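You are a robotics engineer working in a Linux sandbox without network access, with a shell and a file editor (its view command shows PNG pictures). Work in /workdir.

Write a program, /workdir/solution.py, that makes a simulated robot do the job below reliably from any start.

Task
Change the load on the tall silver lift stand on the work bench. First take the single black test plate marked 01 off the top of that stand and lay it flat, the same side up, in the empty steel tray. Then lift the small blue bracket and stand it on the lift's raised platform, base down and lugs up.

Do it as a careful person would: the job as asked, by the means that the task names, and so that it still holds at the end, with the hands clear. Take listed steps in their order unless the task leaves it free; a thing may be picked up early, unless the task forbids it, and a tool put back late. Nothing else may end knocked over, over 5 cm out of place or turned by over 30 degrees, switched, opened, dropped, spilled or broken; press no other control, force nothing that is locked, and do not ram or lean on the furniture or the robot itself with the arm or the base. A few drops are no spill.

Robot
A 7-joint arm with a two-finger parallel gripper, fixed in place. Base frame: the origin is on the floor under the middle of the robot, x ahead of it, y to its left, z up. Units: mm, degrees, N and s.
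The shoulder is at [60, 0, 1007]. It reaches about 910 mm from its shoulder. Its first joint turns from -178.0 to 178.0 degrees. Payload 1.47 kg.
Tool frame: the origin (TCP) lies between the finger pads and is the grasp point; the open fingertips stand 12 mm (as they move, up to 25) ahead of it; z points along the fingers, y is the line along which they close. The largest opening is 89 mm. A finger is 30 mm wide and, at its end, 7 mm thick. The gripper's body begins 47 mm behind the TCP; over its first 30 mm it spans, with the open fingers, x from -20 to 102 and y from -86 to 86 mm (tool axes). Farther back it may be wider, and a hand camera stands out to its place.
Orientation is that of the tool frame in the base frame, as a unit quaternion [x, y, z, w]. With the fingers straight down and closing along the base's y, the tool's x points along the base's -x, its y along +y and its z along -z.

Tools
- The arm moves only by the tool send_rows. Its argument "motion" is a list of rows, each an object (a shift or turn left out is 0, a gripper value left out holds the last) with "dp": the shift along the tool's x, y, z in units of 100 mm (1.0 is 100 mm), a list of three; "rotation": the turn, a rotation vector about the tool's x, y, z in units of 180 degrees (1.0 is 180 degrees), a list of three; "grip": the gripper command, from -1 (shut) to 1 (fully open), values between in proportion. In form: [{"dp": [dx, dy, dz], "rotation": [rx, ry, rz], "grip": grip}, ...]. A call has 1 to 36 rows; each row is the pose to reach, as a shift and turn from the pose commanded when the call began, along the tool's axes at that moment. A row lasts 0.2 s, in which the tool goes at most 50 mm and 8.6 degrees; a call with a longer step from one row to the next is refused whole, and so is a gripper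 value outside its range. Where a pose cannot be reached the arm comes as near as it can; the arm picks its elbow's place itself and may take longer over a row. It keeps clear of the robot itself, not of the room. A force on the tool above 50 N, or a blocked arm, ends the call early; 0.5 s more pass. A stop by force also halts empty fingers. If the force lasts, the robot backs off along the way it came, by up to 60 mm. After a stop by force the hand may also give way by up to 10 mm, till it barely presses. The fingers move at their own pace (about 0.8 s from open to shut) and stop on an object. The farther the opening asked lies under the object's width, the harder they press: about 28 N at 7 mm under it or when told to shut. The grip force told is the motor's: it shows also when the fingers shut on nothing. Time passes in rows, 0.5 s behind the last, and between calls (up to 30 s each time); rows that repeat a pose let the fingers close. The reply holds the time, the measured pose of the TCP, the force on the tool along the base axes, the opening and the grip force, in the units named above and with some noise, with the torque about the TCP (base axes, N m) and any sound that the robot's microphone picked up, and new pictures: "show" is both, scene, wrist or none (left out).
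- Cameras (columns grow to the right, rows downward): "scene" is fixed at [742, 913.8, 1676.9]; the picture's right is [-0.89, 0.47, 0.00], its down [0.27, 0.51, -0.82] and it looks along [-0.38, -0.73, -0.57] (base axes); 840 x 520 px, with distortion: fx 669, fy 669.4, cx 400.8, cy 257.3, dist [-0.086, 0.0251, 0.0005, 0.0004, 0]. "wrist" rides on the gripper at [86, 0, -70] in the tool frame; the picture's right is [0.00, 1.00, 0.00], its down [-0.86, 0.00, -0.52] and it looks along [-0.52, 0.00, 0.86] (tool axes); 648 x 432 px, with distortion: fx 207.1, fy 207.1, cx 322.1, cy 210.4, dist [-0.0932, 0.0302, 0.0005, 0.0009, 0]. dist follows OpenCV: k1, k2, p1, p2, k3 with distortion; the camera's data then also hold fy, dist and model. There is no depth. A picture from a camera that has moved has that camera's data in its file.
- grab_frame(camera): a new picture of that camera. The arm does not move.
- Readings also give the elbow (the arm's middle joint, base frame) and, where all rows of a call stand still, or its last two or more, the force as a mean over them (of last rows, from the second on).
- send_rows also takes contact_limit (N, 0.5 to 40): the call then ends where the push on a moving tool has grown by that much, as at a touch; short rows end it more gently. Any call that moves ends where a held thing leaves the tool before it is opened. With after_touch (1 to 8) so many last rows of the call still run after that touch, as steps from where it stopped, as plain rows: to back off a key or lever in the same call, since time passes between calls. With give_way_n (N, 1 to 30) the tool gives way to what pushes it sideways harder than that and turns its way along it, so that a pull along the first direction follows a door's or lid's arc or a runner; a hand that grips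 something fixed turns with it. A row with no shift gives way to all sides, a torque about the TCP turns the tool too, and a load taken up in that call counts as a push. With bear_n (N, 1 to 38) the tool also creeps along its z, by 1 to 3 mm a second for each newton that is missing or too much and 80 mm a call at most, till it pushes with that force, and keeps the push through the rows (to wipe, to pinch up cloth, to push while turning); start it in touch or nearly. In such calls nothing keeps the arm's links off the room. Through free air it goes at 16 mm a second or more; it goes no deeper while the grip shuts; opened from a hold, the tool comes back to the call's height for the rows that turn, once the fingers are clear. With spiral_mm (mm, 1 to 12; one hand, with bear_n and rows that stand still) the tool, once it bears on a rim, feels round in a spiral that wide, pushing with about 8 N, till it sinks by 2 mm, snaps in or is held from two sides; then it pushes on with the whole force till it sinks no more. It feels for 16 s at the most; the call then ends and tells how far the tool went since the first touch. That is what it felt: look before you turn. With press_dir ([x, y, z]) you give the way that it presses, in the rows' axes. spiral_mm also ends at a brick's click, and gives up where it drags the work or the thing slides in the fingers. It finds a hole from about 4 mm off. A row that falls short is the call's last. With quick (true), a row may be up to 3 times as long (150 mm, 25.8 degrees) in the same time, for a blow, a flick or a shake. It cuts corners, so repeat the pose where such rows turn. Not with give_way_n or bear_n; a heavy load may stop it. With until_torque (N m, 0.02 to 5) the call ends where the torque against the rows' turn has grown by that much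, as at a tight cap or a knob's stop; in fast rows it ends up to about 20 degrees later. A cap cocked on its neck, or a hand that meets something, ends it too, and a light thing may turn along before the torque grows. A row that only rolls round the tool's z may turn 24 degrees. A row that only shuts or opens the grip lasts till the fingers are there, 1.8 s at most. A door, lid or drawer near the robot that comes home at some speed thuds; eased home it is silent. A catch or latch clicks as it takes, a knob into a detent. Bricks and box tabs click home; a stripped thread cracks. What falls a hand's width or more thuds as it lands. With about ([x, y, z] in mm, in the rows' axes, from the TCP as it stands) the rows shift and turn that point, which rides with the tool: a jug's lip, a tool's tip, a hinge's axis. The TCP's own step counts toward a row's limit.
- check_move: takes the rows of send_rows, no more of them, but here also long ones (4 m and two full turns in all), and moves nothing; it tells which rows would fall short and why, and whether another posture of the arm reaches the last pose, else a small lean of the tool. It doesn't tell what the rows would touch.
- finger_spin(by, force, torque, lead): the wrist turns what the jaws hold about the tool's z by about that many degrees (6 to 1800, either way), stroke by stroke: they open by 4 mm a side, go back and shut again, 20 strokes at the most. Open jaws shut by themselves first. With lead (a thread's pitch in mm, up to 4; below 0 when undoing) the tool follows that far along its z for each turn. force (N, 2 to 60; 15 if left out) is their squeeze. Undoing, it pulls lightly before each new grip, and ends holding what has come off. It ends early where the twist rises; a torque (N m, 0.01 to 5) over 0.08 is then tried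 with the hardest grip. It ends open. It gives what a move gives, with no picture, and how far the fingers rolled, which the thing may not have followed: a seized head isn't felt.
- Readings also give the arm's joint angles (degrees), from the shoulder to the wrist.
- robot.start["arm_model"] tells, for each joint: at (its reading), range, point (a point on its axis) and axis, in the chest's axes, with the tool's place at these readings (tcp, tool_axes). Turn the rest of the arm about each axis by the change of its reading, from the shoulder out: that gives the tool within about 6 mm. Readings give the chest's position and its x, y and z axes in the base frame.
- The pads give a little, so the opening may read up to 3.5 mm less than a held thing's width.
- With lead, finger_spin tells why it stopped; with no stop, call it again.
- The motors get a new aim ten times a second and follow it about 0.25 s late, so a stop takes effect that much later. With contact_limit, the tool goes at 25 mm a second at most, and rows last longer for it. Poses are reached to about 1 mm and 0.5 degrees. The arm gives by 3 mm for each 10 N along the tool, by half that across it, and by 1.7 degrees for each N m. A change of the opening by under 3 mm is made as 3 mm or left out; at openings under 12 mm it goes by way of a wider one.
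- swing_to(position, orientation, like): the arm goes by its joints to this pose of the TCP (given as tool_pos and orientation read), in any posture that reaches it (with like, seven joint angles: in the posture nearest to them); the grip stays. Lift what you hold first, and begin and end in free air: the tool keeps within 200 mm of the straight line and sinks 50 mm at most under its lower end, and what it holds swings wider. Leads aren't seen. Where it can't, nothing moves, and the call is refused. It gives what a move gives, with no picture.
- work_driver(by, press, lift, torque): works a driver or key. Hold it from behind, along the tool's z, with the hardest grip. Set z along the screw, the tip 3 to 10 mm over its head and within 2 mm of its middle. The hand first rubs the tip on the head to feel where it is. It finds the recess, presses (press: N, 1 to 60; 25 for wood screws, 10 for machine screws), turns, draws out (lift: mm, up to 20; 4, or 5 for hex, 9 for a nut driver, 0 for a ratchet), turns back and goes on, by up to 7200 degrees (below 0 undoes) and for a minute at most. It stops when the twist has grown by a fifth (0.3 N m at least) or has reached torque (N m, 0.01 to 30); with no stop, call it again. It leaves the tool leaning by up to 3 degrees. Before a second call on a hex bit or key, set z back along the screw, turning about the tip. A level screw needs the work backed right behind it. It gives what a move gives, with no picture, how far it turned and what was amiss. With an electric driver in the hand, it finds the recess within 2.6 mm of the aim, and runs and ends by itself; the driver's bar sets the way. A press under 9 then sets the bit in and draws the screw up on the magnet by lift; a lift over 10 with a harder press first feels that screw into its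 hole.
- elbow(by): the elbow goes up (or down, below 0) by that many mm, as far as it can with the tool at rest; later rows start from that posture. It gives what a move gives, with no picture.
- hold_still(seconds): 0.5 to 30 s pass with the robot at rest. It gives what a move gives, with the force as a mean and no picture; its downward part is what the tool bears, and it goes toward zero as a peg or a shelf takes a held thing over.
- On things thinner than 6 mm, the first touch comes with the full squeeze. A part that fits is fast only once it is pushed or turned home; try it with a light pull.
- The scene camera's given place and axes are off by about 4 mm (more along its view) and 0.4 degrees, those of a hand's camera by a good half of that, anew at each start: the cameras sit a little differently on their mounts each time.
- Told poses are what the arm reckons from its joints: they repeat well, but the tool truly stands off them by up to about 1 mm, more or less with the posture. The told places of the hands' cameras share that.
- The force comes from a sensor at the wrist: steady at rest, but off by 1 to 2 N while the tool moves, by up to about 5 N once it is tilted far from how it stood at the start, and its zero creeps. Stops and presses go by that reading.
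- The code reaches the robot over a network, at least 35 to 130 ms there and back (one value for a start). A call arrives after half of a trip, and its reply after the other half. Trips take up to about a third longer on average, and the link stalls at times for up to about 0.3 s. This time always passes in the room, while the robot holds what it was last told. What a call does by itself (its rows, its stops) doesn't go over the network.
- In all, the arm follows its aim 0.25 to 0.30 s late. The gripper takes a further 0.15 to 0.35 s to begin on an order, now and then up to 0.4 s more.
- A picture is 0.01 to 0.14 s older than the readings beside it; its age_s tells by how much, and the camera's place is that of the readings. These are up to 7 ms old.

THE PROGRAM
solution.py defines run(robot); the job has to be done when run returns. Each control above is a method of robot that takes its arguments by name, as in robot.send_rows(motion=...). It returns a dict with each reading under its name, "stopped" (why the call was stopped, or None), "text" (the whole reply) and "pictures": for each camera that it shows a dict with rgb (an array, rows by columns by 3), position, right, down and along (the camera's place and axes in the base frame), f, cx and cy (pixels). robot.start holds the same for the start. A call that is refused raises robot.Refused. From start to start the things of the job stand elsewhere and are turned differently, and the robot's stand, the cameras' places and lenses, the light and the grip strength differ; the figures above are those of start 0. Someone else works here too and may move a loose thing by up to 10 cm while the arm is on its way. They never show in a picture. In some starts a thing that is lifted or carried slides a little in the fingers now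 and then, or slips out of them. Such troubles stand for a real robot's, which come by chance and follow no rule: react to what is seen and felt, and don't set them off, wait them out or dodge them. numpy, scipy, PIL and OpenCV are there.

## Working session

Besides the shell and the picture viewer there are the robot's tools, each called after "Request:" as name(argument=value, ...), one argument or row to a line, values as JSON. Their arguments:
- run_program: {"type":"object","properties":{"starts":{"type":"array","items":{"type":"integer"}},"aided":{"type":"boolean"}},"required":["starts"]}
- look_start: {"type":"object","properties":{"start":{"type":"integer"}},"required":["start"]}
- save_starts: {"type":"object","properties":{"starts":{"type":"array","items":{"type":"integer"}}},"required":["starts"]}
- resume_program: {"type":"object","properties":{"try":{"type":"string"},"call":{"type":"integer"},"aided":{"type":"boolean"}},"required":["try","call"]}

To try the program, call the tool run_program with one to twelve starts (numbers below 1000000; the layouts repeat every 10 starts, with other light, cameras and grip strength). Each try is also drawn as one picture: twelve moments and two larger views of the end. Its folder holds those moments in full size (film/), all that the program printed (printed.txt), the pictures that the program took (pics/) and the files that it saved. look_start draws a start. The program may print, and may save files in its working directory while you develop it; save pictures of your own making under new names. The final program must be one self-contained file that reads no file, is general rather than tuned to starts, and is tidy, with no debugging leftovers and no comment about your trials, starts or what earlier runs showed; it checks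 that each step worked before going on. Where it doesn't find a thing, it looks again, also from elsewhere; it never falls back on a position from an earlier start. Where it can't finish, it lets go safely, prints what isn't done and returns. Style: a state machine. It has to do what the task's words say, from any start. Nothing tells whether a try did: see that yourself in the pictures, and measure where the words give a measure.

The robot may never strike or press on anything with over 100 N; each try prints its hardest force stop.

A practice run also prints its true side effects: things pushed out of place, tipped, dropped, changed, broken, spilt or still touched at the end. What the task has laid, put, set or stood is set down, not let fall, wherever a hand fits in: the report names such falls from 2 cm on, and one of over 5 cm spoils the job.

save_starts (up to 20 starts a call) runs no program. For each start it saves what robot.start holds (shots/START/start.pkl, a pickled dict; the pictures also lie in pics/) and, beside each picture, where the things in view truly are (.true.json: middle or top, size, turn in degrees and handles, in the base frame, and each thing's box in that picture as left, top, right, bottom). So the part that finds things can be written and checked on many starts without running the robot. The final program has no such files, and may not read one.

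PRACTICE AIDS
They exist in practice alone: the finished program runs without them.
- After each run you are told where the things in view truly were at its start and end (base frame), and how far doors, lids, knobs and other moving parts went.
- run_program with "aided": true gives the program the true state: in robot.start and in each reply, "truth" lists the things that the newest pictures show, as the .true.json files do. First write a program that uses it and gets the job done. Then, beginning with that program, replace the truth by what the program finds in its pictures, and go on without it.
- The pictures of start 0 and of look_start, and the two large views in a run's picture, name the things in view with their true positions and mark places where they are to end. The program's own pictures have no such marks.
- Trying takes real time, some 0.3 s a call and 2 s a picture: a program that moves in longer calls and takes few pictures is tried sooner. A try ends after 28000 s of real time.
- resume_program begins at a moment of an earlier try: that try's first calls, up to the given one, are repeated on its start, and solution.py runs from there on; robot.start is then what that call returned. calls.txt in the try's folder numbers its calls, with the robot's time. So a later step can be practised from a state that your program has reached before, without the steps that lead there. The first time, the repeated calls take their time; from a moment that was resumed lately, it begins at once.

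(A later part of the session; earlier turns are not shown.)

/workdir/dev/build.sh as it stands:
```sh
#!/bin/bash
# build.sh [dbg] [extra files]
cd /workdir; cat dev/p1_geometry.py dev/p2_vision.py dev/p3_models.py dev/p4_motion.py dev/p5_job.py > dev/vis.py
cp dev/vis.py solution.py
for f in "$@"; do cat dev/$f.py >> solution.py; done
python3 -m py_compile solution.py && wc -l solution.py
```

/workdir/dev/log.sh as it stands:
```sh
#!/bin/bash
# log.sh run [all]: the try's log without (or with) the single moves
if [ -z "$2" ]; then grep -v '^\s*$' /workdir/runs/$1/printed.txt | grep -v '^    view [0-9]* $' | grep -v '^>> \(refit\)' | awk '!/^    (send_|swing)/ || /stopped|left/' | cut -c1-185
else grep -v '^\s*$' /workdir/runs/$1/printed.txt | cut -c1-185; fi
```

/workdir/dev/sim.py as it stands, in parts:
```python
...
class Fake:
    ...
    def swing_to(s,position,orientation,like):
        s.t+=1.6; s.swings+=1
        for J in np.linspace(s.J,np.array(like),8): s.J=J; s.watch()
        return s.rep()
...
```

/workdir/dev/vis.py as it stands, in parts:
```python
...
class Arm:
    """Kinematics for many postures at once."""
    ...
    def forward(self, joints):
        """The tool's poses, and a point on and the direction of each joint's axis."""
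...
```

```bash
cd /workdir; for r in 20 21 22 23 24 25 26; do echo "=== $r"; grep -E "^[A-Z_]+: |^ END|REFUSED" runs/014_start$r/printed.txt | cut -c1-150; done; echo; dev/log.sh 014_start27 | grep -v "^   tray\|<< refit" | cut -c1-200
```

```text
=== 20
PICK: the blue bracket left the fingers
 END {'SURVEY': 1, 'INSPECT': 2, 'PICK': 3, 'CARRY': 2, 'LOWER': 2, 'CHECK': 2, 'REVIEW': 1} todo []                                                  
=== 21
    REFUSED swing_to it found no way there; nothing moved
CARRY: swing_to was refused: it found no way there; nothing moved
    REFUSED swing_to it found no way there; nothing moved
CARRY: swing_to was refused: it found no way there; nothing moved
    REFUSED swing_to it found no way there; nothing moved
CARRY: swing_to was refused: it found no way there; nothing moved
    REFUSED swing_to it found no way there; nothing moved
CARRY: swing_to was refused: it found no way there; nothing moved
    REFUSED swing_to it found no way there; nothing moved
CARRY: swing_to was refused: it found no way there; nothing moved
 END {'SURVEY': 1, 'INSPECT': 2, 'PICK': 3, 'CARRY': 8, 'LOWER': 3, 'CHECK': 2, 'REVIEW': 1} todo []                                                  
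=== 22
 END {'SURVEY': 1, 'INSPECT': 1, 'PICK': 2, 'CARRY': 2, 'LOWER': 2, 'CHECK': 2, 'REVIEW': 1} todo []                                                  
=== 23
 END {'SURVEY': 1, 'INSPECT': 1, 'PICK': 2, 'CARRY': 2, 'LOWER': 2, 'CHECK': 2, 'REVIEW': 1} todo []                                                  
=== 24
 END {'SURVEY': 1, 'INSPECT': 1, 'PICK': 2, 'CARRY': 2, 'LOWER': 2, 'CHECK': 2, 'REVIEW': 1} todo []                                                  
=== 25
PICK: the blue bracket is not where it was
 END {'SURVEY': 1, 'INSPECT': 3, 'PICK': 3, 'CARRY': 2, 'LOWER': 2, 'CHECK': 2, 'REVIEW': 1} todo []                                                  
=== 26
 END {'SURVEY': 1, 'INSPECT': 1, 'PICK': 2, 'CARRY': 2, 'LOWER': 2, 'CHECK': 2, 'REVIEW': 1} todo []                                                  

>> survey
<< survey cpu 3.8 the test plate [ 490.5  477.9 1212.9] yaw 47.0 slope 0.0 TRUE [491.0, 478.0, 1216.0] -43.0 tilt 0 [1213.0, 1218.0]
>> pick
   PLAN pick az 47 tilt 30 width 80.0 at [-2.7  0.   6.3] cost 1.30 J [ 45. -10.   3.  91.  -0.  69.   1.]
      fit refit_load colour support 0.97 seen 1.00 moved [0.4 0.2]
      fit refit_load colour support 0.99 seen 1.00 moved [2.8 0.2]
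<< pick cpu 4.3 the test plate [ 490.3  477.5 1215.5] yaw 46.9 slope 0.0 TRUE [406.0, 386.0, 1258.0] -43.0 tilt 0 [1255.0, 1260.0]
>> carry
   PLAN place final True [290.  262.3 924.4] az 144 tilt 30 cost 0.60 J [  45.  -19.  -13.  117.   24.   93. -111.]
      fit look colour support 0.84 seen 0.72 moved [0.9 0.8]
    view 005 held [288.9 263.3 947.9] yaw 143.4 slope 1.0 change [[0.8, 0.0, 0.6], [-0.0, -0.8, -0.0]] TRUE [289.0, 265.0, 946.0] 53.0 tilt 2 [942.0, 950.0]
      fit refit_tray yellow support 1.00 seen 0.59 moved [1.6 0.2]
<< carry cpu 0.4 the test plate [ 490.3  477.5 1215.5] yaw 46.9 slope 0.0 TRUE [290.0, 265.0, 946.0] 53.0 tilt 1 [943.0, 950.0]
>> lower
    send_ n=18 t=47.7 p=[290.7, 262.4, 925.2] F=[-0.1, 0.0, 0.0] w=80.0 J=[26, -13, 6, 139, 31, 69, -127] L=99.9 stopped in row 11: the force on the tool changed b
    send_ n=12 t=50.1 p=[291.2, 262.6, 924.9] F=[0.2, 0.0, 0.2] w=80.0 J=[26, -12, 6, 139, 31, 69, -127] L=99.9 stopped in row 5: the force on the tool changed by
<< lower cpu 0.0 the test plate [289.5 263.9 905.5] yaw 143.5 slope 0.0 TRUE [290.0, 265.0, 906.0] 53.0 tilt 0 [904.0, 909.0]
>> check
      fit check colour support 1.00 seen 1.00 moved [1.5 0.2]
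      fit refit_tray yellow support 1.00 seen 0.77 moved [0.3 0. ]
<< check cpu 0.1 the test plate [289.2 262.4 905.5] yaw 143.7 slope 0.0 TRUE [290.0, 265.0, 906.0] 53.0 tilt 0 [904.0, 909.0]
>> inspect
      match_bracket 0.82 [471.3 -51.4 900. ] yaw 118.9 slope 0.0
<< inspect cpu 1.1 the blue bracket [471.3 -51.4 900. ] yaw 118.9 slope 0.0 TRUE [472.0, -52.0, 919.0] -61.0 tilt 0 [900.0, 938.0]
>> pick
   PLAN pick az -61 tilt 35 width 28 at [ 6.2 -0.  31.8] cost 1.71 J [  7. -25.   2. 128. -34.  68.  81.]
      fit refit_load warmth support 0.00 seen 1.00 moved [1.1 7.1]
<< pick cpu 1.8 the blue bracket [471.3 -51.4 900. ] yaw 118.9 slope 0.0 TRUE [532.0, -100.0, 919.0] -51.0 tilt 0 [900.0, 938.0]
PICK: the blue bracket is not where it was
>> inspect
      match_bracket 0.82 [531.9 -99.6 900. ] yaw 129.2 slope 0.0
<< inspect cpu 1.2 the blue bracket [531.9 -99.6 900. ] yaw 129.2 slope 0.0 TRUE [532.0, -100.0, 919.0] -51.0 tilt 0 [900.0, 938.0]
>> inspect
      match_bracket 0.87 [530.8 -99.2 900. ] yaw 129.2 slope 0.0
<< inspect cpu 1.2 the blue bracket [530.8 -99.2 900. ] yaw 129.2 slope 0.0 TRUE [532.0, -100.0, 919.0] -51.0 tilt 0 [900.0, 938.0]
>> pick
   PLAN pick az -51 tilt 35 width 28 at [ 6.2 -0.  31.8] cost 1.87 J [ -3. -19.   1. 124. -32.  54.  64.]
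      fit refit_load warmth support 0.97 seen 1.00 moved [1.1 0.3]
<< pick cpu 3.3 the blue bracket [532.  -99.4 900. ] yaw 129.0 slope 0.0 TRUE [532.0, -98.0, 985.0] -51.0 tilt 1 [966.0, 1004.0]
>> carry
   PLAN place final True [ 487.   473.1 1245. ] az 47 tilt 35 cost 0.52 J [ 33. -13.  12.  92.   4.  65.  -1.]
    send_ n=23 t=109.8 p=[494.0, 31.3, 1072.7] F=[0.3, -0.2, 0.0] w=0.0 J=[-22, -34, 29, 140, -3, 41, 34] L=99.9 stopped in row 8: the held thing left the tool; th
<< carry cpu 0.3 the blue bracket [532.  -99.4 900. ] yaw 129.0 slope 0.0 TRUE [490.0, -42.0, 919.0] -71.0 tilt 0 [900.0, 938.0]
CARRY: the blue bracket left the fingers
>> inspect
      match_bracket 0.88 [488.7 -42.3 900. ] yaw 108.8 slope 0.0
<< inspect cpu 1.2 the blue bracket [488.7 -42.3 900. ] yaw 108.8 slope 0.0 TRUE [490.0, -42.0, 919.0] -71.0 tilt 0 [900.0, 938.0]
>> inspect
      match_bracket 0.85 [489.2 -41.5 900. ] yaw 108.9 slope 0.0
<< inspect cpu 1.1 the blue bracket [489.2 -41.5 900. ] yaw 108.9 slope 0.0 TRUE [490.0, -42.0, 919.0] -71.0 tilt 0 [900.0, 938.0]
>> pick
   PLAN pick az -71 tilt 35 width 28 at [ 6.2 -0.  31.8] cost 1.53 J [ 10. -17.   2. 119. -35.  76.  92.]
      fit refit_load warmth support 0.99 seen 1.00 moved [0.5 0.4]
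<< pick cpu 2.8 the blue bracket [489.7 -41.6 900. ] yaw 108.6 slope 0.0 TRUE [491.0, -42.0, 957.0] -72.0 tilt 0 [938.0, 976.0]
>> carry
   PLAN place final True [ 486.2  472.9 1244.6] az 47 tilt 35 cost 0.56 J [ 34. -13.  12.  92.   3.  66.  -1.]
      fit look warmth support 0.51 seen 0.43 moved [2.  0.3]
    view 020 held [ 403.8  387.  1253.8] yaw -133.1 slope 0.3 change [[0.0, 0.0, -0.0], [-0.0, -0.0, 0.0]] TRUE [405.0, 389.0, 1245.0] 46.0 tilt 0 [1226.0, 1264.0]
      fit refit_platform colour support 0.96 seen 1.00 moved [1.  1.9]
<< carry cpu 0.4 the blue bracket [489.7 -41.6 900. ] yaw 108.6 slope 0.0 TRUE [491.0, 479.0, 1235.0] 45.0 tilt 1 [1216.0, 1255.0]
>> lower
    send_ n=8 t=150.5 p=[485.0, 472.5, 1274.5] F=[-0.1, -0.3, -0.2] w=28.0 J=[19, 15, 40, 64, -16, 69, 10] L=99.9 stopped in row 3: the force on the tool changed by
    send_ n=16 t=152.8 p=[485.2, 473.0, 1274.5] F=[0.1, -0.3, -0.2] w=28.0 J=[19, 15, 40, 64, -16, 69, 10] L=99.9 stopped in row 5: the force on the tool changed by
<< lower cpu 0.0 the blue bracket [489.7 -41.6 900. ] yaw 108.6 slope 0.0 TRUE [490.0, 479.0, 1233.0] 45.0 tilt 1 [1213.0, 1252.0]
LOWER: the blue bracket met something on its way down
>> carry
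   PLAN place final True [ 485.2  472.6 1245. ] az 45 tilt 35 cost 2.25 J [ 38. -13.   9.  92.   0.  66.   3.]
      fit look warmth support 0.43 seen 0.42 moved [1.7 0.4]
    view 021 held [ 401.3  387.7 1255.6] yaw -134.8 slope 0.1 change [[0.0, 0.0, -0.0], [-0.0, -0.0, 0.0]] TRUE [402.0, 390.0, 1245.0] 45.0 tilt 1 [1226.0, 1265.0]
      fit refit_platform colour support 0.99 seen 1.00 moved [0.2 0.4]
<< carry cpu 0.3 the blue bracket [489.7 -41.6 900. ] yaw 108.6 slope 0.0 TRUE [491.0, 479.0, 1236.0] 44.0 tilt 1 [1217.0, 1256.0]
>> lower
    send_ n=8 t=160.1 p=[485.1, 473.3, 1273.1] F=[0.3, 0.1, -0.9] w=28.0 J=[18, 16, 41, 64, -17, 69, 11] L=98.5 stopped in row 3: the force on the tool changed by
    send_ n=16 t=162.7 p=[485.1, 473.5, 1272.4] F=[0.3, -0.2, -0.1] w=28.0 J=[18, 15, 41, 65, -17, 69, 11] L=98.4 stopped in row 6: the force on the tool changed by
<< lower cpu 0.0 the blue bracket [489.7 -41.6 900. ] yaw 108.6 slope 0.0 TRUE [490.0, 479.0, 1231.0] 44.0 tilt 0 [1212.0, 1250.0]
LOWER: the blue bracket met something on its way down
>> carry
   PLAN place final True [ 485.2  472.5 1245. ] az 45 tilt 35 cost 4.25 J [ 37. -13.  11.  92.   0.  66.   3.]
      fit look warmth support 0.40 seen 0.42 moved [2.1 0.6]
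    view 022 held [ 399.5  389.7 1255.8] yaw -135.3 slope 0.4 change [[0.0, 0.0, -0.0], [-0.0, -0.0, 0.0]] TRUE [401.0, 391.0, 1245.0] 44.0 tilt 1 [1226.0, 1264.0]
      fit refit_platform colour support 0.99 seen 1.00 moved [1.4 0.6]
<< carry cpu 0.3 the blue bracket [489.7 -41.6 900. ] yaw 108.6 slope 0.0 TRUE [490.0, 478.0, 1234.0] 45.0 tilt 1 [1214.0, 1253.0]
>> lower
    send_ n=8 t=170.9 p=[484.6, 473.0, 1271.5] F=[0.1, 0.0, -0.8] w=28.0 J=[17, 16, 42, 64, -17, 70, 10] L=96.7 stopped in row 3: the force on the tool changed by
    send_ n=16 t=173.5 p=[485.2, 472.8, 1270.8] F=[-0.1, -0.3, 0.1] w=28.0 J=[17, 16, 42, 65, -17, 69, 10] L=96.6 stopped in row 6: the force on the tool changed by
<< lower cpu 0.0 the blue bracket [489.7 -41.6 900. ] yaw 108.6 slope 0.0 TRUE [490.0, 479.0, 1229.0] 45.0 tilt 0 [1210.0, 1248.0]
LOWER: the blue bracket met something on its way down
>> carry
   PLAN place final False [180.7 420.  931.6] az 28 tilt 35 cost 0.42 J [ 85. -24.   2. 128. -33.  61.  71.]
      fit look warmth support 0.95 seen 0.61 moved [26.3  5.2]
    view 023 held [188.6 423.9 904.3] yaw -151.2 slope 5.1 change [[17.8, 0.0, -20.2], [0.0, -5.2, 0.0]] TRUE [189.0, 424.0, 919.0] 28.0 tilt 0 [900.0, 938.0]
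<< carry cpu 0.4 the blue bracket [489.7 -41.6 900. ] yaw 108.6 slope 0.0 TRUE [189.0, 424.0, 919.0] 28.0 tilt 0 [900.0, 938.0]
>> carry
   PLAN place final False [183.4 421.5 958.3] az 28 tilt 30 cost 0.28 J [ 57. -24.  23. 125. -16.  59.  57.]
      fit look warmth support 1.00 seen 0.59 moved [1.7 1.6]
    view 024 held [186.1 422.6 927.8] yaw -151.3 slope 1.4 change [[-0.1, 0.0, -1.7], [0.0, 1.6, 0.0]] TRUE [187.0, 424.0, 945.0] 28.0 tilt 5 [923.0, 967.0]
<< carry cpu 0.4 the blue bracket [489.7 -41.6 900. ] yaw 108.6 slope 0.0 TRUE [187.0, 424.0, 947.0] 28.0 tilt 4 [926.0, 969.0]
>> lower
    send_ n=17 t=193.2 p=[182.6, 421.3, 963.4] F=[0.0, -0.1, -0.3] w=28.0 J=[26, -30, 54, 144, -1, 33, 53] L=96.6 stopped in row 8: the force on the tool changed by
<< lower cpu 0.0 the blue bracket [489.7 -41.6 900. ] yaw 108.6 slope 0.0 TRUE [187.0, 425.0, 920.0] 30.0 tilt 1 [900.0, 939.0]
LOWER: the blue bracket left the fingers
>> inspect
    send_ n=4 t=194.8 p=[182.7, 421.0, 968.4] F=[0.0, -0.1, -0.6] w=0.0 J=[26, -30, 54, 144, -1, 34, 52] L=96.6 stopped in row 1: the held thing left the tool; th
      match_bracket 0.79 [186.4 425.  900. ] yaw 30.6 slope 0.0
<< inspect cpu 1.2 the blue bracket [186.4 425.  900. ] yaw 30.6 slope 0.0 TRUE [187.0, 426.0, 919.0] 31.0 tilt 0 [900.0, 938.0]
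>> pick
   PLAN pick az 31 tilt 35 width 28 at [-6.2  0.  31.8] cost 1.64 J [ 84. -24.   2. 129. -33.  59.  68.]
      fit refit_load warmth support 0.99 seen 1.00 moved [0.4 0.1]
<< pick cpu 3.1 the blue bracket [186.5 425.3 900. ] yaw 30.7 slope 0.0 TRUE [187.0, 426.0, 984.0] 31.0 tilt 0 [965.0, 1003.0]
>> carry
   PLAN place final True [ 485.   472.4 1244.4] az 45 tilt 35 cost 6.34 J [ 50. -13.  -0.  92.  -3.  66.   5.]
      fit look warmth support 1.00 seen 0.41 moved [2.6 1.4]
    view 028 held [ 400.8  387.7 1252.1] yaw 44.9 slope 1.5 change [[2.8, 0.0, -1.2], [0.0, -1.4, -0.0]] TRUE [401.0, 389.0, 1272.0] 45.0 tilt 1 [1252.0, 1292.0]
      fit refit_platform colour support 0.99 seen 1.00 moved [1.8 0.2]
<< carry cpu 0.4 the blue bracket [186.5 425.3 900. ] yaw 30.7 slope 0.0 TRUE [490.0, 479.0, 1263.0] 45.0 tilt 0 [1244.0, 1282.0]
>> lower
    send_ n=18 t=233.1 p=[486.5, 473.8, 1243.6] F=[0.2, -0.3, -0.3] w=28.0 J=[40, 12, 11, 71, -6, 65, 5] L=96.5 stopped in row 14: the force on the tool changed b
    send_ n=10 t=235.9 p=[486.2, 472.9, 1243.7] F=[-0.1, 0.1, -0.2] w=28.0 J=[40, 11, 11, 71, -5, 64, 5] L=96.4 stopped in row 6: the force on the tool changed by
<< lower cpu 0.0 the blue bracket [ 489.5  476.9 1210.3] yaw 45.0 slope 0.0 TRUE [491.0, 478.0, 1229.0] 45.0 tilt 0 [1210.0, 1248.0]
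>> check
      fit check warmth support 0.95 seen 1.00 moved [0.6 0.1]
<< check cpu 0.2 the blue bracket [ 490.1  477.  1210.6] yaw 45.2 slope 0.0 TRUE [491.0, 478.0, 1229.0] 45.0 tilt 0 [1210.0, 1248.0]
>> review
      fit refit_tray yellow support 1.00 seen 1.00 moved [0.7 0.3]
      fit review colour support 0.99 seen 1.00 moved [0.6 0.1]
      fit review warmth support 0.83 seen 1.00 moved [1.1 0.3]
<< review cpu 0.3 the blue bracket [ 490.1  477.  1210.6] yaw 45.2 slope 0.0 TRUE [491.0, 478.0, 1229.0] 45.0 tilt 0 [1210.0, 1248.0]
 END {'SURVEY': 1, 'INSPECT': 6, 'PICK': 5, 'CARRY': 8, 'LOWER': 6, 'CHECK': 2, 'REVIEW': 1} todo []                                                                                     
```

```bash
cd /workdir && dev/log.sh 014_start21 all | grep -v "^   tray\|<< refit" | cut -c1-170 | awk '/>> pick/{n++} n>=2' | head -120
```

```text
>> pick
   PLAN pick az 27 tilt 40 width 28 at [-6.9  0.  31.2] cost 2.73 J [  72.  -46.  -16.  134.  144.  -58. -139.]
    send_ n=3 t=71.8 p=[350.8, 144.3, 1100.2] F=[0.1, 0.2, -0.7] w=88.8 J=[-3, -32, 21, 122, 11, 88, -12] L=99.9 
    swing n=0 t=73.6 p=[402.4, 312.2, 1289.0] F=[1.9, 0.4, -1.1] w=88.8 J=[23, -36, 8, 126, 54, 39, -54] L=99.9 
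    swing n=0 t=75.5 p=[449.0, 204.9, 1326.2] F=[2.6, 0.2, -1.9] w=88.8 J=[43, -41, -1, 131, 97, -6, -92] L=99.9 
    swing n=0 t=77.4 p=[325.0, 129.2, 1099.9] F=[1.5, 0.1, -0.7] w=88.8 J=[74, -46, -16, 135, 142, -58, -138] L=99.9 
    send_ n=5 t=79.1 p=[324.4, 130.2, 996.2] F=[1.5, 0.1, -0.6] w=88.8 J=[68, -47, -15, 153, 137, -43, -128] L=99.9 
    send_ n=2 t=81.0 p=[324.2, 130.3, 996.3] F=[1.4, 0.1, -0.8] w=46.4 J=[68, -47, -15, 153, 137, -43, -128] L=99.9 
    send_ n=1 t=81.8 p=[325.8, 129.4, 996.5] F=[1.4, 0.1, -0.9] w=46.4 J=[68, -46, -15, 153, 136, -42, -128] L=99.9 
    view 009 
      fit refit_load warmth support 0.97 seen 1.00 moved [0.4 0.7]
    send_ n=7 t=84.0 p=[325.3, 129.7, 969.8] F=[1.6, 0.3, -0.8] w=46.4 J=[65, -45, -13, 158, 134, -38, -124] L=99.9 
    send_ n=20 t=88.6 p=[325.5, 130.7, 931.4] F=[1.3, 0.1, -0.5] w=46.4 J=[59, -41, -8, 164, 131, -28, -117] L=99.9 
    send_ n=2 t=90.3 p=[325.4, 130.6, 931.4] F=[1.5, 0.3, -0.7] w=28.0 J=[59, -42, -8, 164, 131, -28, -117] L=99.9 
    send_ n=13 t=93.5 p=[325.2, 130.2, 996.5] F=[1.3, 0.3, -1.8] w=28.0 J=[67, -46, -14, 153, 136, -42, -127] L=99.9 
<< pick cpu 3.3 the blue bracket [331.4 133.2 900. ] yaw 26.4 slope 0.0 TRUE [331.0, 133.0, 984.0] 26.0 tilt 0 [965.0, 1003.0]
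>> carry
   PLAN place final True [ 556.1  402.7 1245.1] az 47 tilt 40 cost 0.67 J [ 22. -16.  10.  97.  14.  60. -18.]
    send_ n=5 t=95.7 p=[324.9, 129.7, 1099.7] F=[1.5, 0.9, -1.4] w=28.0 J=[74, -46, -16, 135, 142, -59, -136] L=99.9 
    swing n=0 t=97.5 p=[464.0, 209.8, 1348.6] F=[2.6, 0.4, -2.4] w=28.0 J=[57, -36, -8, 122, 99, -19, -96] L=99.9 
    REFUSED swing_to it found no way there; nothing moved
<< carry cpu 0.5 the blue bracket [331.4 133.2 900. ] yaw 26.4 slope 0.0 TRUE [476.0, 217.0, 1346.0] 23.0 tilt 49 [1306.0, 1386.0]
CARRY: swing_to was refused: it found no way there; nothing moved
>> carry
   PLAN place final True [ 556.1  402.7 1245.1] az 47 tilt 40 cost 2.48 J [ 22. -16.  10.  97.  14.  60. -18.]
    REFUSED swing_to it found no way there; nothing moved
<< carry cpu 0.3 the blue bracket [331.4 133.2 900. ] yaw 26.4 slope 0.0 TRUE [476.0, 217.0, 1346.0] 23.0 tilt 49 [1306.0, 1386.0]
CARRY: swing_to was refused: it found no way there; nothing moved
>> carry
   PLAN place final True [ 556.1  402.7 1245.1] az 47 tilt 40 cost 4.48 J [ 22. -16.  10.  97.  14.  60. -18.]
    REFUSED swing_to it found no way there; nothing moved
<< carry cpu 0.3 the blue bracket [331.4 133.2 900. ] yaw 26.4 slope 0.0 TRUE [476.0, 217.0, 1346.0] 23.0 tilt 49 [1306.0, 1386.0]
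CARRY: swing_to was refused: it found no way there; nothing moved
>> carry
   PLAN place final False [485.3  90.6 931.9] az 57 tilt 40 cost 0.50 J [  1. -26.  -3. 131.  39.  58. -76.]
    REFUSED swing_to it found no way there; nothing moved
<< carry cpu 0.4 the blue bracket [331.4 133.2 900. ] yaw 26.4 slope 0.0 TRUE [476.0, 217.0, 1346.0] 23.0 tilt 49 [1306.0, 1386.0]
CARRY: swing_to was refused: it found no way there; nothing moved
>> carry
   PLAN place final False [490.2  89.5 931.9] az 102 tilt 40 cost 0.61 J [  -7.   -2.   -2.  103.   37.   94. -113.]
    REFUSED swing_to it found no way there; nothing moved
<< carry cpu 0.4 the blue bracket [331.4 133.2 900. ] yaw 26.4 slope 0.0 TRUE [476.0, 217.0, 1346.0] 23.0 tilt 49 [1306.0, 1386.0]
CARRY: swing_to was refused: it found no way there; nothing moved
>> carry
   PLAN place final False [483.8  99.7 931.9] az -33 tilt 40 cost 0.69 J [ 33.   3.   3. 100. 139. -66. -98.]
    send_ n=16 t=103.5 p=[484.2, 99.7, 996.7] F=[1.2, 0.6, -1.3] w=28.0 J=[46, 5, -8, 117, 132, -54, -82] L=99.9 
    send_ n=7 t=105.6 p=[483.0, 99.7, 969.4] F=[0.8, 0.5, -2.0] w=28.0 J=[46, 7, -8, 120, 130, -51, -76] L=99.9 stopped in row 7: the force on the tool changed by
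    send_ n=1 t=106.5 p=[482.9, 99.4, 972.4] F=[1.2, 0.6, -1.9] w=28.0 J=[46, 7, -8, 120, 130, -51, -77] L=99.9 
    send_ n=8 t=108.7 p=[484.3, 100.2, 961.3] F=[1.0, 0.5, -2.2] w=28.0 J=[46, 8, -8, 120, 129, -50, -76] L=99.9 
      fit look warmth support 1.00 seen 0.39 moved [0.4 0.2]
    view 010 held [489.1  96.4 930.2] yaw -32.5 slope 0.5 change [[0.2, 0.0, 0.5], [-0.0, -0.2, -0.0]] TRUE [490.0, 96.0, 949.0] -33.0 tilt 1 [930.0, 968.0]
<< carry cpu 0.4 the blue bracket [331.4 133.2 900. ] yaw 26.4 slope 0.0 TRUE [490.0, 96.0, 949.0] -33.0 tilt 1 [930.0, 968.0]
>> lower
    send_ n=7 t=110.9 p=[484.2, 99.4, 941.2] F=[1.1, 0.7, -1.8] w=28.0 J=[46, 9, -8, 124, 126, -47, -71] L=99.9 
    send_ n=18 t=113.9 p=[484.3, 99.8, 931.6] F=[0.9, 0.5, -0.8] w=28.0 J=[47, 10, -8, 124, 125, -46, -68] L=99.9 stopped in row 12: the force on the tool changed b
    send_ n=1 t=114.8 p=[484.1, 99.6, 934.3] F=[0.8, 0.6, -1.9] w=28.0 J=[46, 10, -8, 124, 126, -47, -69] L=99.9 
    send_ n=11 t=116.5 p=[484.8, 99.7, 931.6] F=[1.0, 0.6, -0.7] w=28.0 J=[46, 10, -8, 124, 126, -46, -70] L=99.9 stopped in row 5: the force on the tool changed by
    send_ n=2 t=118.1 p=[483.8, 99.9, 931.7] F=[1.1, 0.7, -1.0] w=45.6 J=[46, 10, -7, 124, 126, -46, -70] L=99.9 
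<< lower cpu 0.0 the blue bracket [489.1  95.9 900. ] yaw -32.4 slope 0.0 TRUE [490.0, 96.0, 919.0] -33.0 tilt 0 [900.0, 938.0]
>> inspect
    send_ n=5 t=119.9 p=[483.8, 99.4, 996.5] F=[1.1, 0.5, -1.1] w=45.6 J=[44, 5, -6, 116, 133, -54, -82] L=99.9 
    send_ n=5 t=122.2 p=[484.0, 98.7, 1100.2] F=[0.8, 0.5, -0.9] w=45.6 J=[41, 3, -6, 100, 140, -66, -99] L=99.9 
    swing n=0 t=123.8 p=[592.5, 58.3, 1241.9] F=[2.2, 0.6, -1.8] w=45.6 J=[25, -13, 2, 115, 101, -29, -72] L=99.9 
    swing n=0 t=125.4 p=[555.3, 126.1, 1271.3] F=[2.6, 0.7, -2.1] w=45.6 J=[8, -29, 10, 130, 61, 8, -44] L=99.9 
    swing n=0 t=127.0 p=[444.7, 85.8, 1099.7] F=[1.2, 0.7, -1.1] w=45.6 J=[-8, -45, 16, 145, 21, 45, -16] L=99.9 
    send_ n=4 t=128.6 p=[445.0, 87.3, 1003.4] F=[1.2, 0.5, -1.4] w=45.6 J=[-5, -40, 19, 158, 25, 28, -18] L=99.9 
    send_ n=2 t=130.4 p=[445.1, 87.2, 1003.8] F=[1.2, 0.4, -0.8] w=88.4 J=[-4, -40, 18, 158, 26, 28, -18] L=99.9 
    view 011 
    send_ n=7 t=132.9 p=[511.9, 100.7, 1010.3] F=[0.7, 0.5, -0.2] w=88.4 J=[-16, -3, 28, 113, 1, 70, -1] L=99.9 
    view 012 
      match_bracket 0.85 [488.8  96.6 900. ] yaw 147.7 slope 0.0
<< inspect cpu 1.6 the blue bracket [488.8  96.6 900. ] yaw 147.7 slope 0.0 TRUE [490.0, 96.0, 919.0] -33.0 tilt 0 [900.0, 938.0]
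>> pick
   PLAN pick az -32 tilt 35 width 28 at [ 6.2 -0.  31.8] cost 1.65 J [ 24. -24.   2. 128. -33.  61.  71.]
    send_ n=12 t=139.6 p=[482.9, 100.0, 996.1] F=[1.1, 0.7, -0.9] w=88.4 J=[-27, -32, 48, 143, -8, 37, 58] L=99.9 
    send_ n=2 t=141.5 p=[482.9, 100.1, 996.2] F=[1.1, 0.9, -0.9] w=46.4 J=[-27, -32, 48, 143, -8, 37, 58] L=99.9 
    view 013 
      fit refit_load warmth support 0.97 seen 1.00 moved [0.5 0.1]
    send_ n=1 t=142.5 p=[484.1, 99.9, 997.4] F=[0.7, 0.1, -0.9] w=46.4 J=[-27, -32, 47, 144, -8, 36, 58] L=99.9 
    send_ n=7 t=144.5 p=[484.4, 100.1, 969.9] F=[0.9, 1.0, -0.9] w=46.4 J=[-30, -30, 50, 146, -9, 33, 61] L=99.9 
    send_ n=20 t=149.2 p=[484.0, 99.8, 931.5] F=[0.7, 0.5, -1.0] w=46.4 J=[-35, -27, 57, 149, -13, 26, 66] L=99.9 
    send_ n=2 t=150.8 p=[484.0, 99.6, 931.8] F=[0.9, 0.5, -1.3] w=28.0 J=[-35, -27, 57, 149, -13, 26, 66] L=99.9 
    send_ n=13 t=154.1 p=[484.0, 100.4, 997.7] F=[1.2, 1.0, -1.7] w=28.0 J=[-27, -31, 47, 143, -8, 37, 58] L=99.9 
<< pick cpu 2.8 the blue bracket [489.3  96.6 900. ] yaw 147.5 slope 0.0 TRUE [490.0, 97.0, 985.0] -33.0 tilt 0 [966.0, 1004.0]
>> carry
   PLAN place final True [ 556.8  402.5 1245.5] az 47 tilt 35 cost 6.47 J [ 34. -11.   0.  90.   8.  68. -14.]
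    send_ n=16 t=158.2 p=[469.9, 311.8, 1286.6] F=[1.3, 0.5, -2.1] w=28.0 J=[13, -12, 18, 90, 13, 68, -18] L=99.9 
      fit look warmth support 1.00 seen 0.43 moved [0.8 0.8]
    view 014 held [ 474.5  316.8 1255.2] yaw -132.5 slope 1.0 change [[-1.3, -0.0, -0.2], [-0.0, 0.8, -0.0]] TRUE [475.0, 317.0, 1274.0] 47.0 tilt 0 [1255.0, 1293.0]
      fit refit_platform colour support 0.97 seen 1.00 moved [2. 2.]
    send_ n=10 t=161.2 p=[556.3, 404.1, 1276.3] F=[1.3, 0.4, -1.3] w=28.0 J=[20, 14, 24, 64, -3, 68, -4] L=99.9 
<< carry cpu 0.4 the blue bracket [489.3  96.6 900. ] yaw 147.5 slope 0.0 TRUE [562.0, 409.0, 1264.0] 45.0 tilt 1 [1244.0, 1283.0]
>> lower
    send_ n=8 t=163.4 p=[555.7, 403.8, 1253.2] F=[1.3, 0.3, -1.7] w=28.0 J=[18, 12, 24, 71, -2, 63, -5] L=99.9 
    send_ n=17 t=166.1 p=[556.1, 403.0, 1245.5] F=[1.1, 0.1, -0.8] w=28.0 J=[18, 11, 24, 73, -1, 61, -6] L=99.9 stopped in row 10: the force on the tool changed b
    send_ n=1 t=166.9 p=[556.2, 403.1, 1248.4] F=[1.4, 0.5, -1.9] w=28.0 J=[18, 11, 24, 72, -1, 62, -6] L=99.9 
    send_ n=13 t=168.5 p=[556.2, 403.4, 1245.3] F=[1.1, 0.3, -1.1] w=28.0 J=[18, 11, 24, 73, -1, 61, -6] L=99.7 stopped in row 5: the force on the tool changed by
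    send_ n=2 t=170.2 p=[556.2, 403.4, 1245.3] F=[1.3, 0.7, -1.1] w=45.6 J=[18, 11, 24, 73, -1, 61, -6] L=99.7 
<< lower cpu 0.0 the blue bracket [ 560.9  409.2 1212.6] yaw -134.7 slope 0.0 TRUE [561.0, 408.0, 1232.0] 45.0 tilt 0 [1213.0, 1251.0]
>> check
    send_ n=7 t=172.2 p=[556.0, 404.0, 1276.7] F=[1.1, 0.6, -1.3] w=45.6 J=[20, 14, 24, 63, -4, 68, -4] L=99.7 
    view 015 
    send_ n=14 t=175.8 p=[468.1, 315.1, 1286.4] F=[1.4, 0.4, -1.2] w=45.6 J=[13, -13, 18, 92, 13, 66, -14] L=99.7 
    view 016 
      fit check warmth support 0.94 seen 1.00 moved [1.4 0.2]
<< check cpu 0.2 the blue bracket [ 560.5  408.6 1213.8] yaw -134.5 slope 0.0 TRUE [561.0, 408.0, 1232.0] 45.0 tilt 0 [1213.0, 1251.0]
>> review
    send_ n=8 t=178.4 p=[386.3, 152.7, 1369.9] F=[1.4, 0.5, -1.1] w=45.6 J=[10, -34, 5, 95, 14, 80, -16] L=99.7 
    send_ n=2 t=180.0 p=[386.1, 152.8, 1369.9] F=[1.5, 0.6, -0.9] w=88.8 J=[10, -34, 5, 95, 14, 80, -16] L=99.7 
    view 017 
    send_ n=7 t=182.3 p=[275.6, 289.7, 1371.0] F=[1.2, 0.5, -0.9] w=88.8 J=[15, -38, 18, 95, 19, 81, -8] L=99.7 
    view 018 
      fit refit_tray yellow support 1.00 seen 1.00 moved [3.2 0.1]
      fit review colour support 1.00 seen 1.00 moved [3.4 0. ]
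      fit review warmth support 0.86 seen 1.00 moved [2.  0.7]
<< review cpu 0.3 the blue bracket [ 560.5  408.6 1213.8] yaw -134.5 slope 0.0 TRUE [561.0, 408.0, 1232.0] 45.0 tilt 0 [1213.0, 1251.0]
 END {'SURVEY': 1, 'INSPECT': 2, 'PICK': 3, 'CARRY': 8, 'LOWER': 3, 'CHECK': 2, 'REVIEW': 1} todo []                                                                      
```

```bash
cd /workdir && cat dev/pv.py; ls runs/014_start27/*.pkl | tail -14
```

```text
"""pv.py out cols scale pkl...: montage of saved views"""
import sys,pickle,cv2,numpy as np
out=sys.argv[1]; cols=int(sys.argv[2]); sc=float(sys.argv[3]); T=[]
for f in sys.argv[4:]:
    d=pickle.load(open(f,'rb')); i=np.ascontiguousarray(d['pic']['rgb'][...,::-1]); i=cv2.resize(i,(int(648*sc),int(432*sc)),interpolation=cv2.INTER_CUBIC if sc>1 else cv2.INTER_AREA)
    cv2.putText(i,f[-22:]+' '+'/'.join(d['state']),(4,14),0,0.42,(255,0,255),1); T.append(i)
while len(T)%cols: T.append(np.zeros_like(T[0]))
cv2.imwrite(out,np.vstack([np.hstack(T[k:k+cols]) for k in range(0,len(T),cols)]))
runs/014_start27/v_019.pkl
runs/014_start27/v_020.pkl
runs/014_start27/v_021.pkl
runs/014_start27/v_022.pkl
runs/014_start27/v_023.pkl
runs/014_start27/v_024.pkl
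runs/014_start27/v_025.pkl
runs/014_start27/v_026.pkl
runs/014_start27/v_027.pkl
runs/014_start27/v_028.pkl
runs/014_start27/v_029.pkl
runs/014_start27/v_030.pkl
runs/014_start27/v_031.pkl
runs/014_start27/v_032.pkl
```

```bash
cd /workdir && grep -n -i "swing" runs/014_start21/calls.txt | cut -c1-260 | head -20; sed -n 55,70p runs/014_start21/calls.txt | cut -c1-200
```

```text
42:42 73.6 s swing_to
43:43 75.5 s swing_to
44:44 77.4 s swing_to
56:56 97.5 s swing_to
75:75 123.8 s swing_to
76:76 125.4 s swing_to
77:77 127.0 s swing_to
55 95.7 s send_rows
56 97.5 s swing_to
57 99.7 s check_move
58 103.5 s send_rows
59 105.6 s send_rows
60 106.5 s send_rows
61 108.7 s send_rows
62 108.8 s grab_frame
63 110.9 s send_rows
64 113.9 s send_rows
65 114.8 s send_rows
66 116.5 s send_rows
67 118.1 s send_rows
68 119.9 s send_rows
69 120.0 s check_move
70 120.1 s check_move
```

```bash
cd /workdir && python3 dev/pv.py /tmp/a.png 2 1.3 runs/014_start27/v_0{20,23,28}.pkl runs/014_start21/v_014.pkl
```

```text
(no output)
```

View /tmp/a.png

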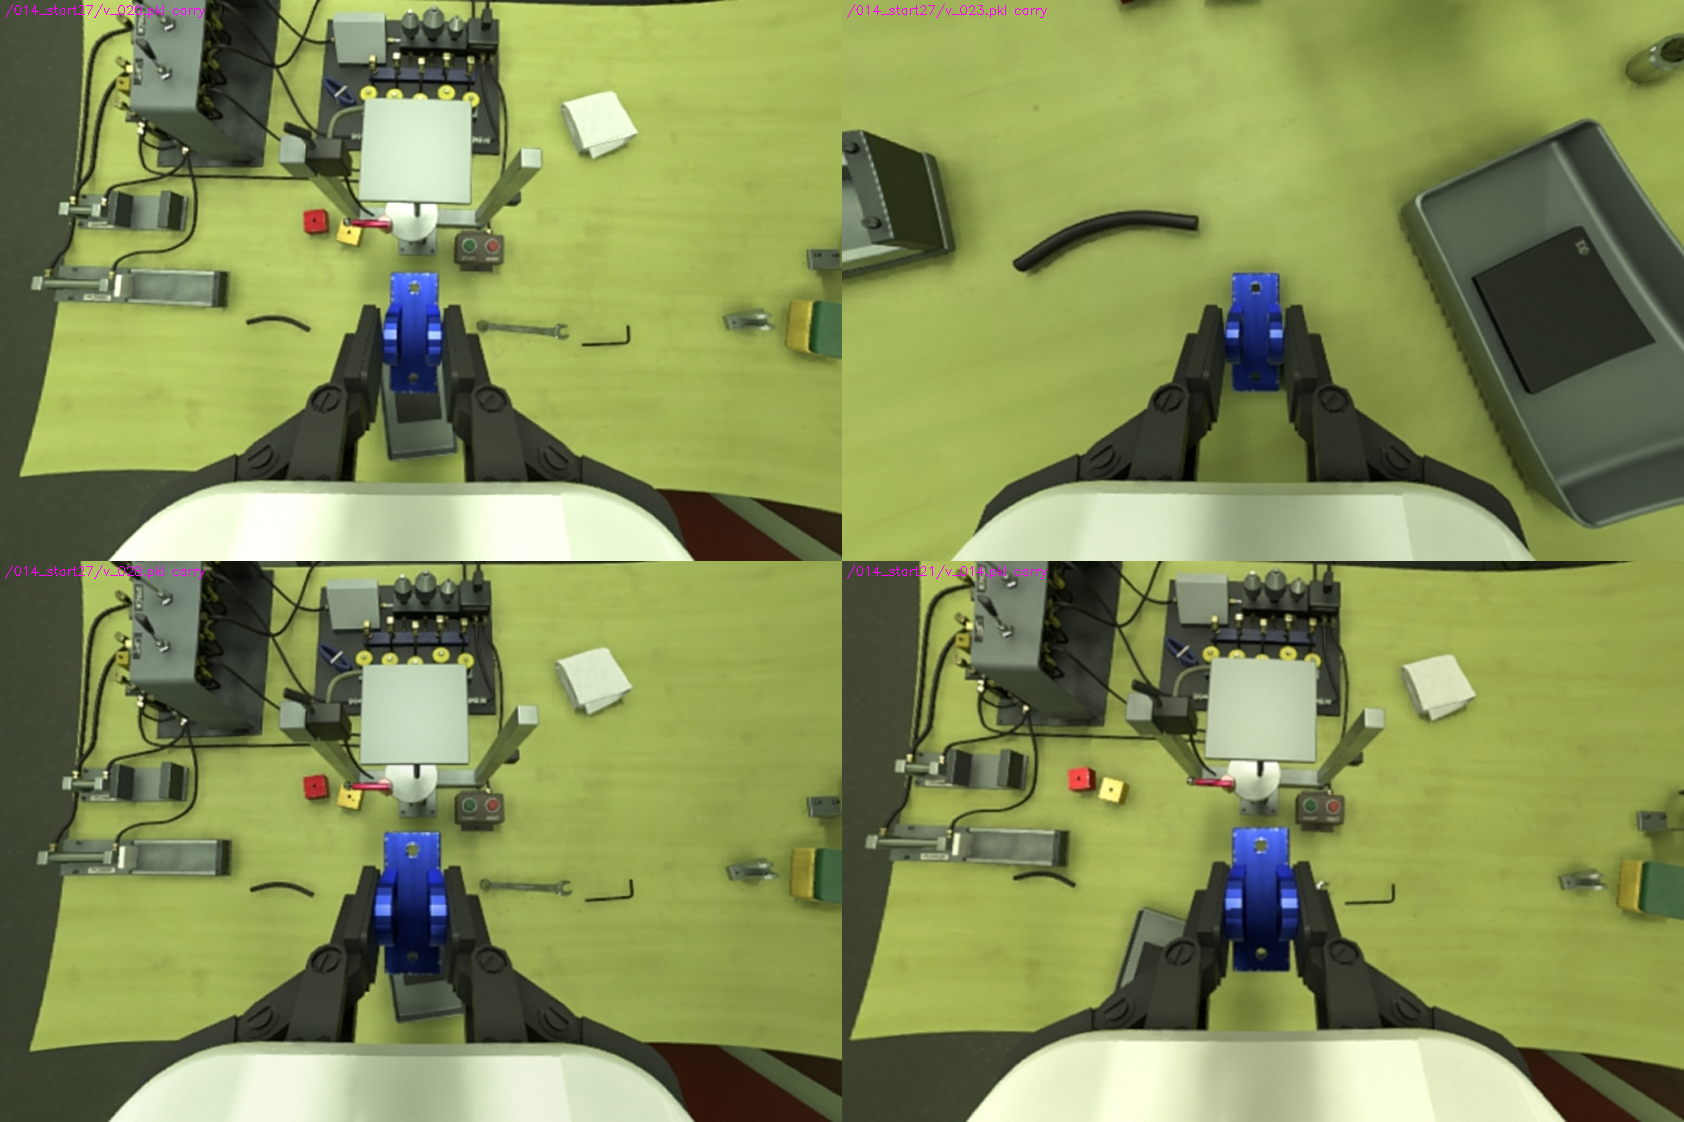

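```bash
cd /workdir && cat > dev/x_swing.py <<'EOF'


def run(robot):
    arm = Arm(robot.start) if 'arm_model' in robot.start else None
    print(robot.start.keys())
    j0 = np.array(robot.start['joint angles'], float); print(j0)
    goal = np.array([22, -16, 10, 97, 14, 60, -18.0])
    def go(j, like=True):
        p = arm.forward(j[None])[0][0]
        k = dict(position=p[:3, 3].tolist(), orientation=Rotation.from_matrix(p[:3, :3]).as_quat().tolist())
        if like: k['like'] = j.tolist()
        try:
            r = robot.swing_to(**k); print('OK ', j.round(), p[:3, 3].round(), '->', r['joint angles'], r['tool_pos'], r['text'][:100].replace('\n', ' ')); return True
        except robot.Refused as e:
            print('REF', j.round(), p[:3, 3].round(), e); return False
    for s in (0.5, 0.25, 0.35, 0.4, 0.6, 0.75, 1.0):
        if go(j0 + s * (goal - j0)):
            go(j0)
EOF
dev/build.sh x_swing
```

```text
1528 solution.py
```

Request:
resume_program(
  try="runs/014_start21",
  call=56,
  aided=true,
)

```text
start 21: the program ran to its end; ended at 101 s after 8 calls; force stops 0; side effects: blue part tipped; blue part is still touched; picture: runs/015_start21/film.png
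truly, at the start (base frame, mm): black test plate middle [561.0, 408.0, 1216.0], turned -43.0 degrees; parts tray top [214.0, 302.0, 903.0], turned 30.0 degrees; small blue bracket middle [332.0, 133.0, 919.0], turned 26.0 degrees; lift platen top top [561.0, 408.0, 1213.0], turned -45.0 degrees; lift platen middle [561.0, 408.0, 1181.0], slid to 100.0 (shut 0.0, open 100.0)
truly, at the end (base frame, mm): black test plate middle [214.0, 301.0, 906.0], turned 30.0 degrees; parts tray top [214.0, 302.0, 903.0], turned 30.0 degrees; small blue bracket middle [476.0, 217.0, 1346.0], turned 23.0 degrees; lift platen top top [561.0, 408.0, 1213.0], turned -45.0 degrees; lift platen middle [561.0, 408.0, 1181.0], slid to 99.9 (shut 0.0, open 100.0); spanner middle [482.0, 256.0, 904.0], turned -48.0 degrees
truly, parts that move: lift platen slides from 0 (shut) to 100 (open) mm: 100 at the start, 99.9 to 100 on the way, 99.9 at the end; lift lever turns from -25 (shut) to 25 (open) degrees: 25 at the start, 25 to 25 on the way, 25 at the end
dict_keys(['stopped', 'text', 'time_s', 'tool_pos', 'orientation', 'wrist_force', 'torque', 'opening', 'gripper_force', 'joint angles', 'elbow', 'chest position', 'chest axes', 'truth', 'pictures', 'arm_model'])
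[ 56.6 -35.8  -7.6 122.3  98.7 -19.2 -96.3]
REF [ 39. -26.   1. 110.  56.  20. -57.] [ 437.  342. 1428.] it found no way there; nothing moved
OK  [ 48. -31.  -3. 116.  78.   1. -77.] [ 454.  278. 1426.] -> [48.7, -30.7, -3.7, 115.8, 77.8, 0.2, -77.3] [455.0, 278.0, 1426.4] time_s: 98.8 tool_pos: [455.0, 278.0, 1426.4] orientation: [0.629, 0.249, 0.673, -0.299] wrist_force
OK  [ 57. -36.  -8. 122.  99. -19. -96.] [ 464.  209. 1349.] -> [57.6, -35.9, -8.3, 122.0, 99.1, -19.6, -97.3] [464.4, 208.9, 1349.1] time_s: 100.2 tool_pos: [464.4, 208.9, 1349.1] orientation: [0.699, 0.152, 0.66, -0.231] wrist_force
REF [ 44. -29.  -1. 113.  69.   9. -69.] [ 446.  306. 1436.] it found no way there; nothing moved
REF [ 43. -28.  -1. 112.  65.  12. -65.] [ 442.  319. 1436.] it found no way there; nothing moved
REF [ 36. -24.   3. 107.  48.  28. -49.] [ 435.  357. 1409.] it found no way there; nothing moved
REF [ 31. -21.   6. 103.  35.  40. -38.] [ 440.  362. 1368.] it found no way there; nothing moved
REF [ 22. -16.  10.  97.  14.  60. -18.] [ 465.  315. 1290.] it found no way there; nothing moved
```

```bash
cd /workdir && cat > dev/x_swing.py <<'EOF'


def run(robot):
    arm = Arm(robot.start)
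    j0 = np.array(robot.start['joint angles'], float); print(j0)
    goal = np.array([22, -16, 10, 97, 14, 60, -18.0])
    def go(j, like=True, quiet=False):
        p = arm.forward(j[None])[0][0]
        k = dict(position=p[:3, 3].tolist(), orientation=Rotation.from_matrix(p[:3, :3]).as_quat().tolist())
        if like: k['like'] = j.tolist()
        try:
            r = robot.swing_to(**k); quiet or print('OK ', j.round(), p[:3, 3].round(), p[2, :3].round(2), '->', np.round(r['joint angles'])); return True
        except robot.Refused as e:
            print('REF', j.round(), p[:3, 3].round(), p[2, :3].round(2)); return False
    for d in ([0,0,0,0,0,30,0], [0,0,0,0,0,45,0], [0,0,0,0,-40,0,0], [0,0,0,0,0,0,40], [-17,10,8,-12,0,0,0], [0,0,0,0,-40,0,40], [0,0,0,0,-40,40,40], [-17,10,8,-12,0,40,0]):
        if go(j0 + d):
            go(j0, quiet=True)
    print('steps')
    for s in (0.25, 0.35, 0.5, 0.75, 1.0):
        go(j0 + s * (goal - j0))
EOF
dev/build.sh x_swing
```

```text
1530 solution.py
```

Request:
resume_program(
  try="runs/014_start21",
  call=56,
  aided=true,
)

```text
start 21: the program ran to its end; ended at 126 s after 20 calls; force stops 0; side effects: blue part is still touched; picture: runs/016_start21/film.png
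truly, at the start (base frame, mm): black test plate middle [561.0, 408.0, 1216.0], turned -43.0 degrees; parts tray top [214.0, 302.0, 903.0], turned 30.0 degrees; small blue bracket middle [332.0, 133.0, 919.0], turned 26.0 degrees; lift platen top top [561.0, 408.0, 1213.0], turned -45.0 degrees; lift platen middle [561.0, 408.0, 1181.0], slid to 100.0 (shut 0.0, open 100.0)
truly, at the end (base frame, mm): black test plate middle [214.0, 301.0, 906.0], turned 30.0 degrees; parts tray top [214.0, 302.0, 903.0], turned 30.0 degrees; small blue bracket middle [471.0, 321.0, 1277.0], turned 48.0 degrees; lift platen top top [561.0, 408.0, 1213.0], turned -45.0 degrees; lift platen middle [561.0, 408.0, 1181.0], slid to 99.9 (shut 0.0, open 100.0); air start button middle [611.0, 331.0, 938.0], slid to -0.0 (shut 0.0, open 3.0); spanner middle [482.0, 256.0, 904.0], turned -48.0 degrees; air vent button middle [639.0, 303.0, 938.0], slid to -0.0 (shut 0.0, open 3.0); hex key middle [588.0, 136.0, 902.0], turned -42.0 degrees
truly, parts that move: lift platen slides from 0 (shut) to 100 (open) mm: 100 at the start, 99.9 to 100 on the way, 99.9 at the end; air start button slides from 0 (shut) to 3 (open) mm: -0 at the start, -0 to -0 on the way, -0 at the end; air vent button slides from 0 (shut) to 3 (open) mm: -0 at the start, -0 to -0 on the way, -0 at the end
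[ 56.6 -35.8  -7.6 122.3  98.7 -19.2 -96.3]
OK  [ 57. -36.  -8. 122.  99.  11. -96.] [ 401.  323. 1380.] [ 0.99 -0.1   0.1 ] -> [ 53. -36.  -6. 122. 100.  12. -97.]
OK  [ 57. -36.  -8. 122.  99.  26. -96.] [ 349.  363. 1395.] [ 0.99 -0.07  0.15] -> [ 56. -36.  -7. 122.  99.  26. -96.]
OK  [ 57. -36.  -8. 122.  59. -19. -96.] [ 451.  213. 1452.] [0.84 0.5  0.2 ] -> [ 57. -36.  -8. 122.  59. -19. -97.]
OK  [ 57. -36.  -8. 122.  99. -19. -56.] [ 464.  209. 1349.] [ 0.68 -0.73 -0.02] -> [ 55. -36.  -6. 123.  97. -18. -54.]
OK  [ 40. -26.   0. 110.  99. -19. -96.] [ 511.  182. 1401.] [ 1.   -0.06  0.04] -> [ 42. -26.  -1. 110. 100. -20. -98.]
OK  [ 57. -36.  -8. 122.  59. -19. -56.] [ 451.  213. 1453.] [ 0.97 -0.16  0.2 ] -> [ 58. -36.  -8. 121.  64. -20. -62.]
REF [ 57. -36.  -8. 122.  59.  21. -56.] [ 369.  351. 1379.] [ 0.99 -0.13 -0.11]
OK  [ 40. -26.   0. 110.  99.  21. -96.] [ 439.  341. 1431.] [0.99 0.   0.14] -> [ 38. -26.   1. 110.  99.  21. -96.]
steps
OK  [ 48. -31.  -3. 116.  78.   1. -77.] [ 454.  278. 1426.] [ 1.   -0.04  0.08] -> [ 48. -31.  -4. 116.  77.   0. -77.]
OK  [ 44. -29.  -1. 113.  69.   9. -69.] [ 446.  306. 1436.] [ 1.   -0.01  0.04] -> [ 44. -29.  -1. 114.  69.   9. -69.]
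OK  [ 39. -26.   1. 110.  56.  20. -57.] [ 437.  342. 1428.] [ 1.    0.03 -0.09] -> [ 38. -26.   2. 109.  57.  21. -58.]
OK  [ 31. -21.   6. 103.  35.  40. -38.] [ 440.  362. 1368.] [ 0.9   0.01 -0.44] -> [ 30. -21.   6. 103.  35.  40. -37.]
OK  [ 22. -16.  10.  97.  14.  60. -18.] [ 465.  315. 1290.] [ 0.65  0.01 -0.76] -> [ 21. -16.  10.  97.  14.  60. -18.]
```

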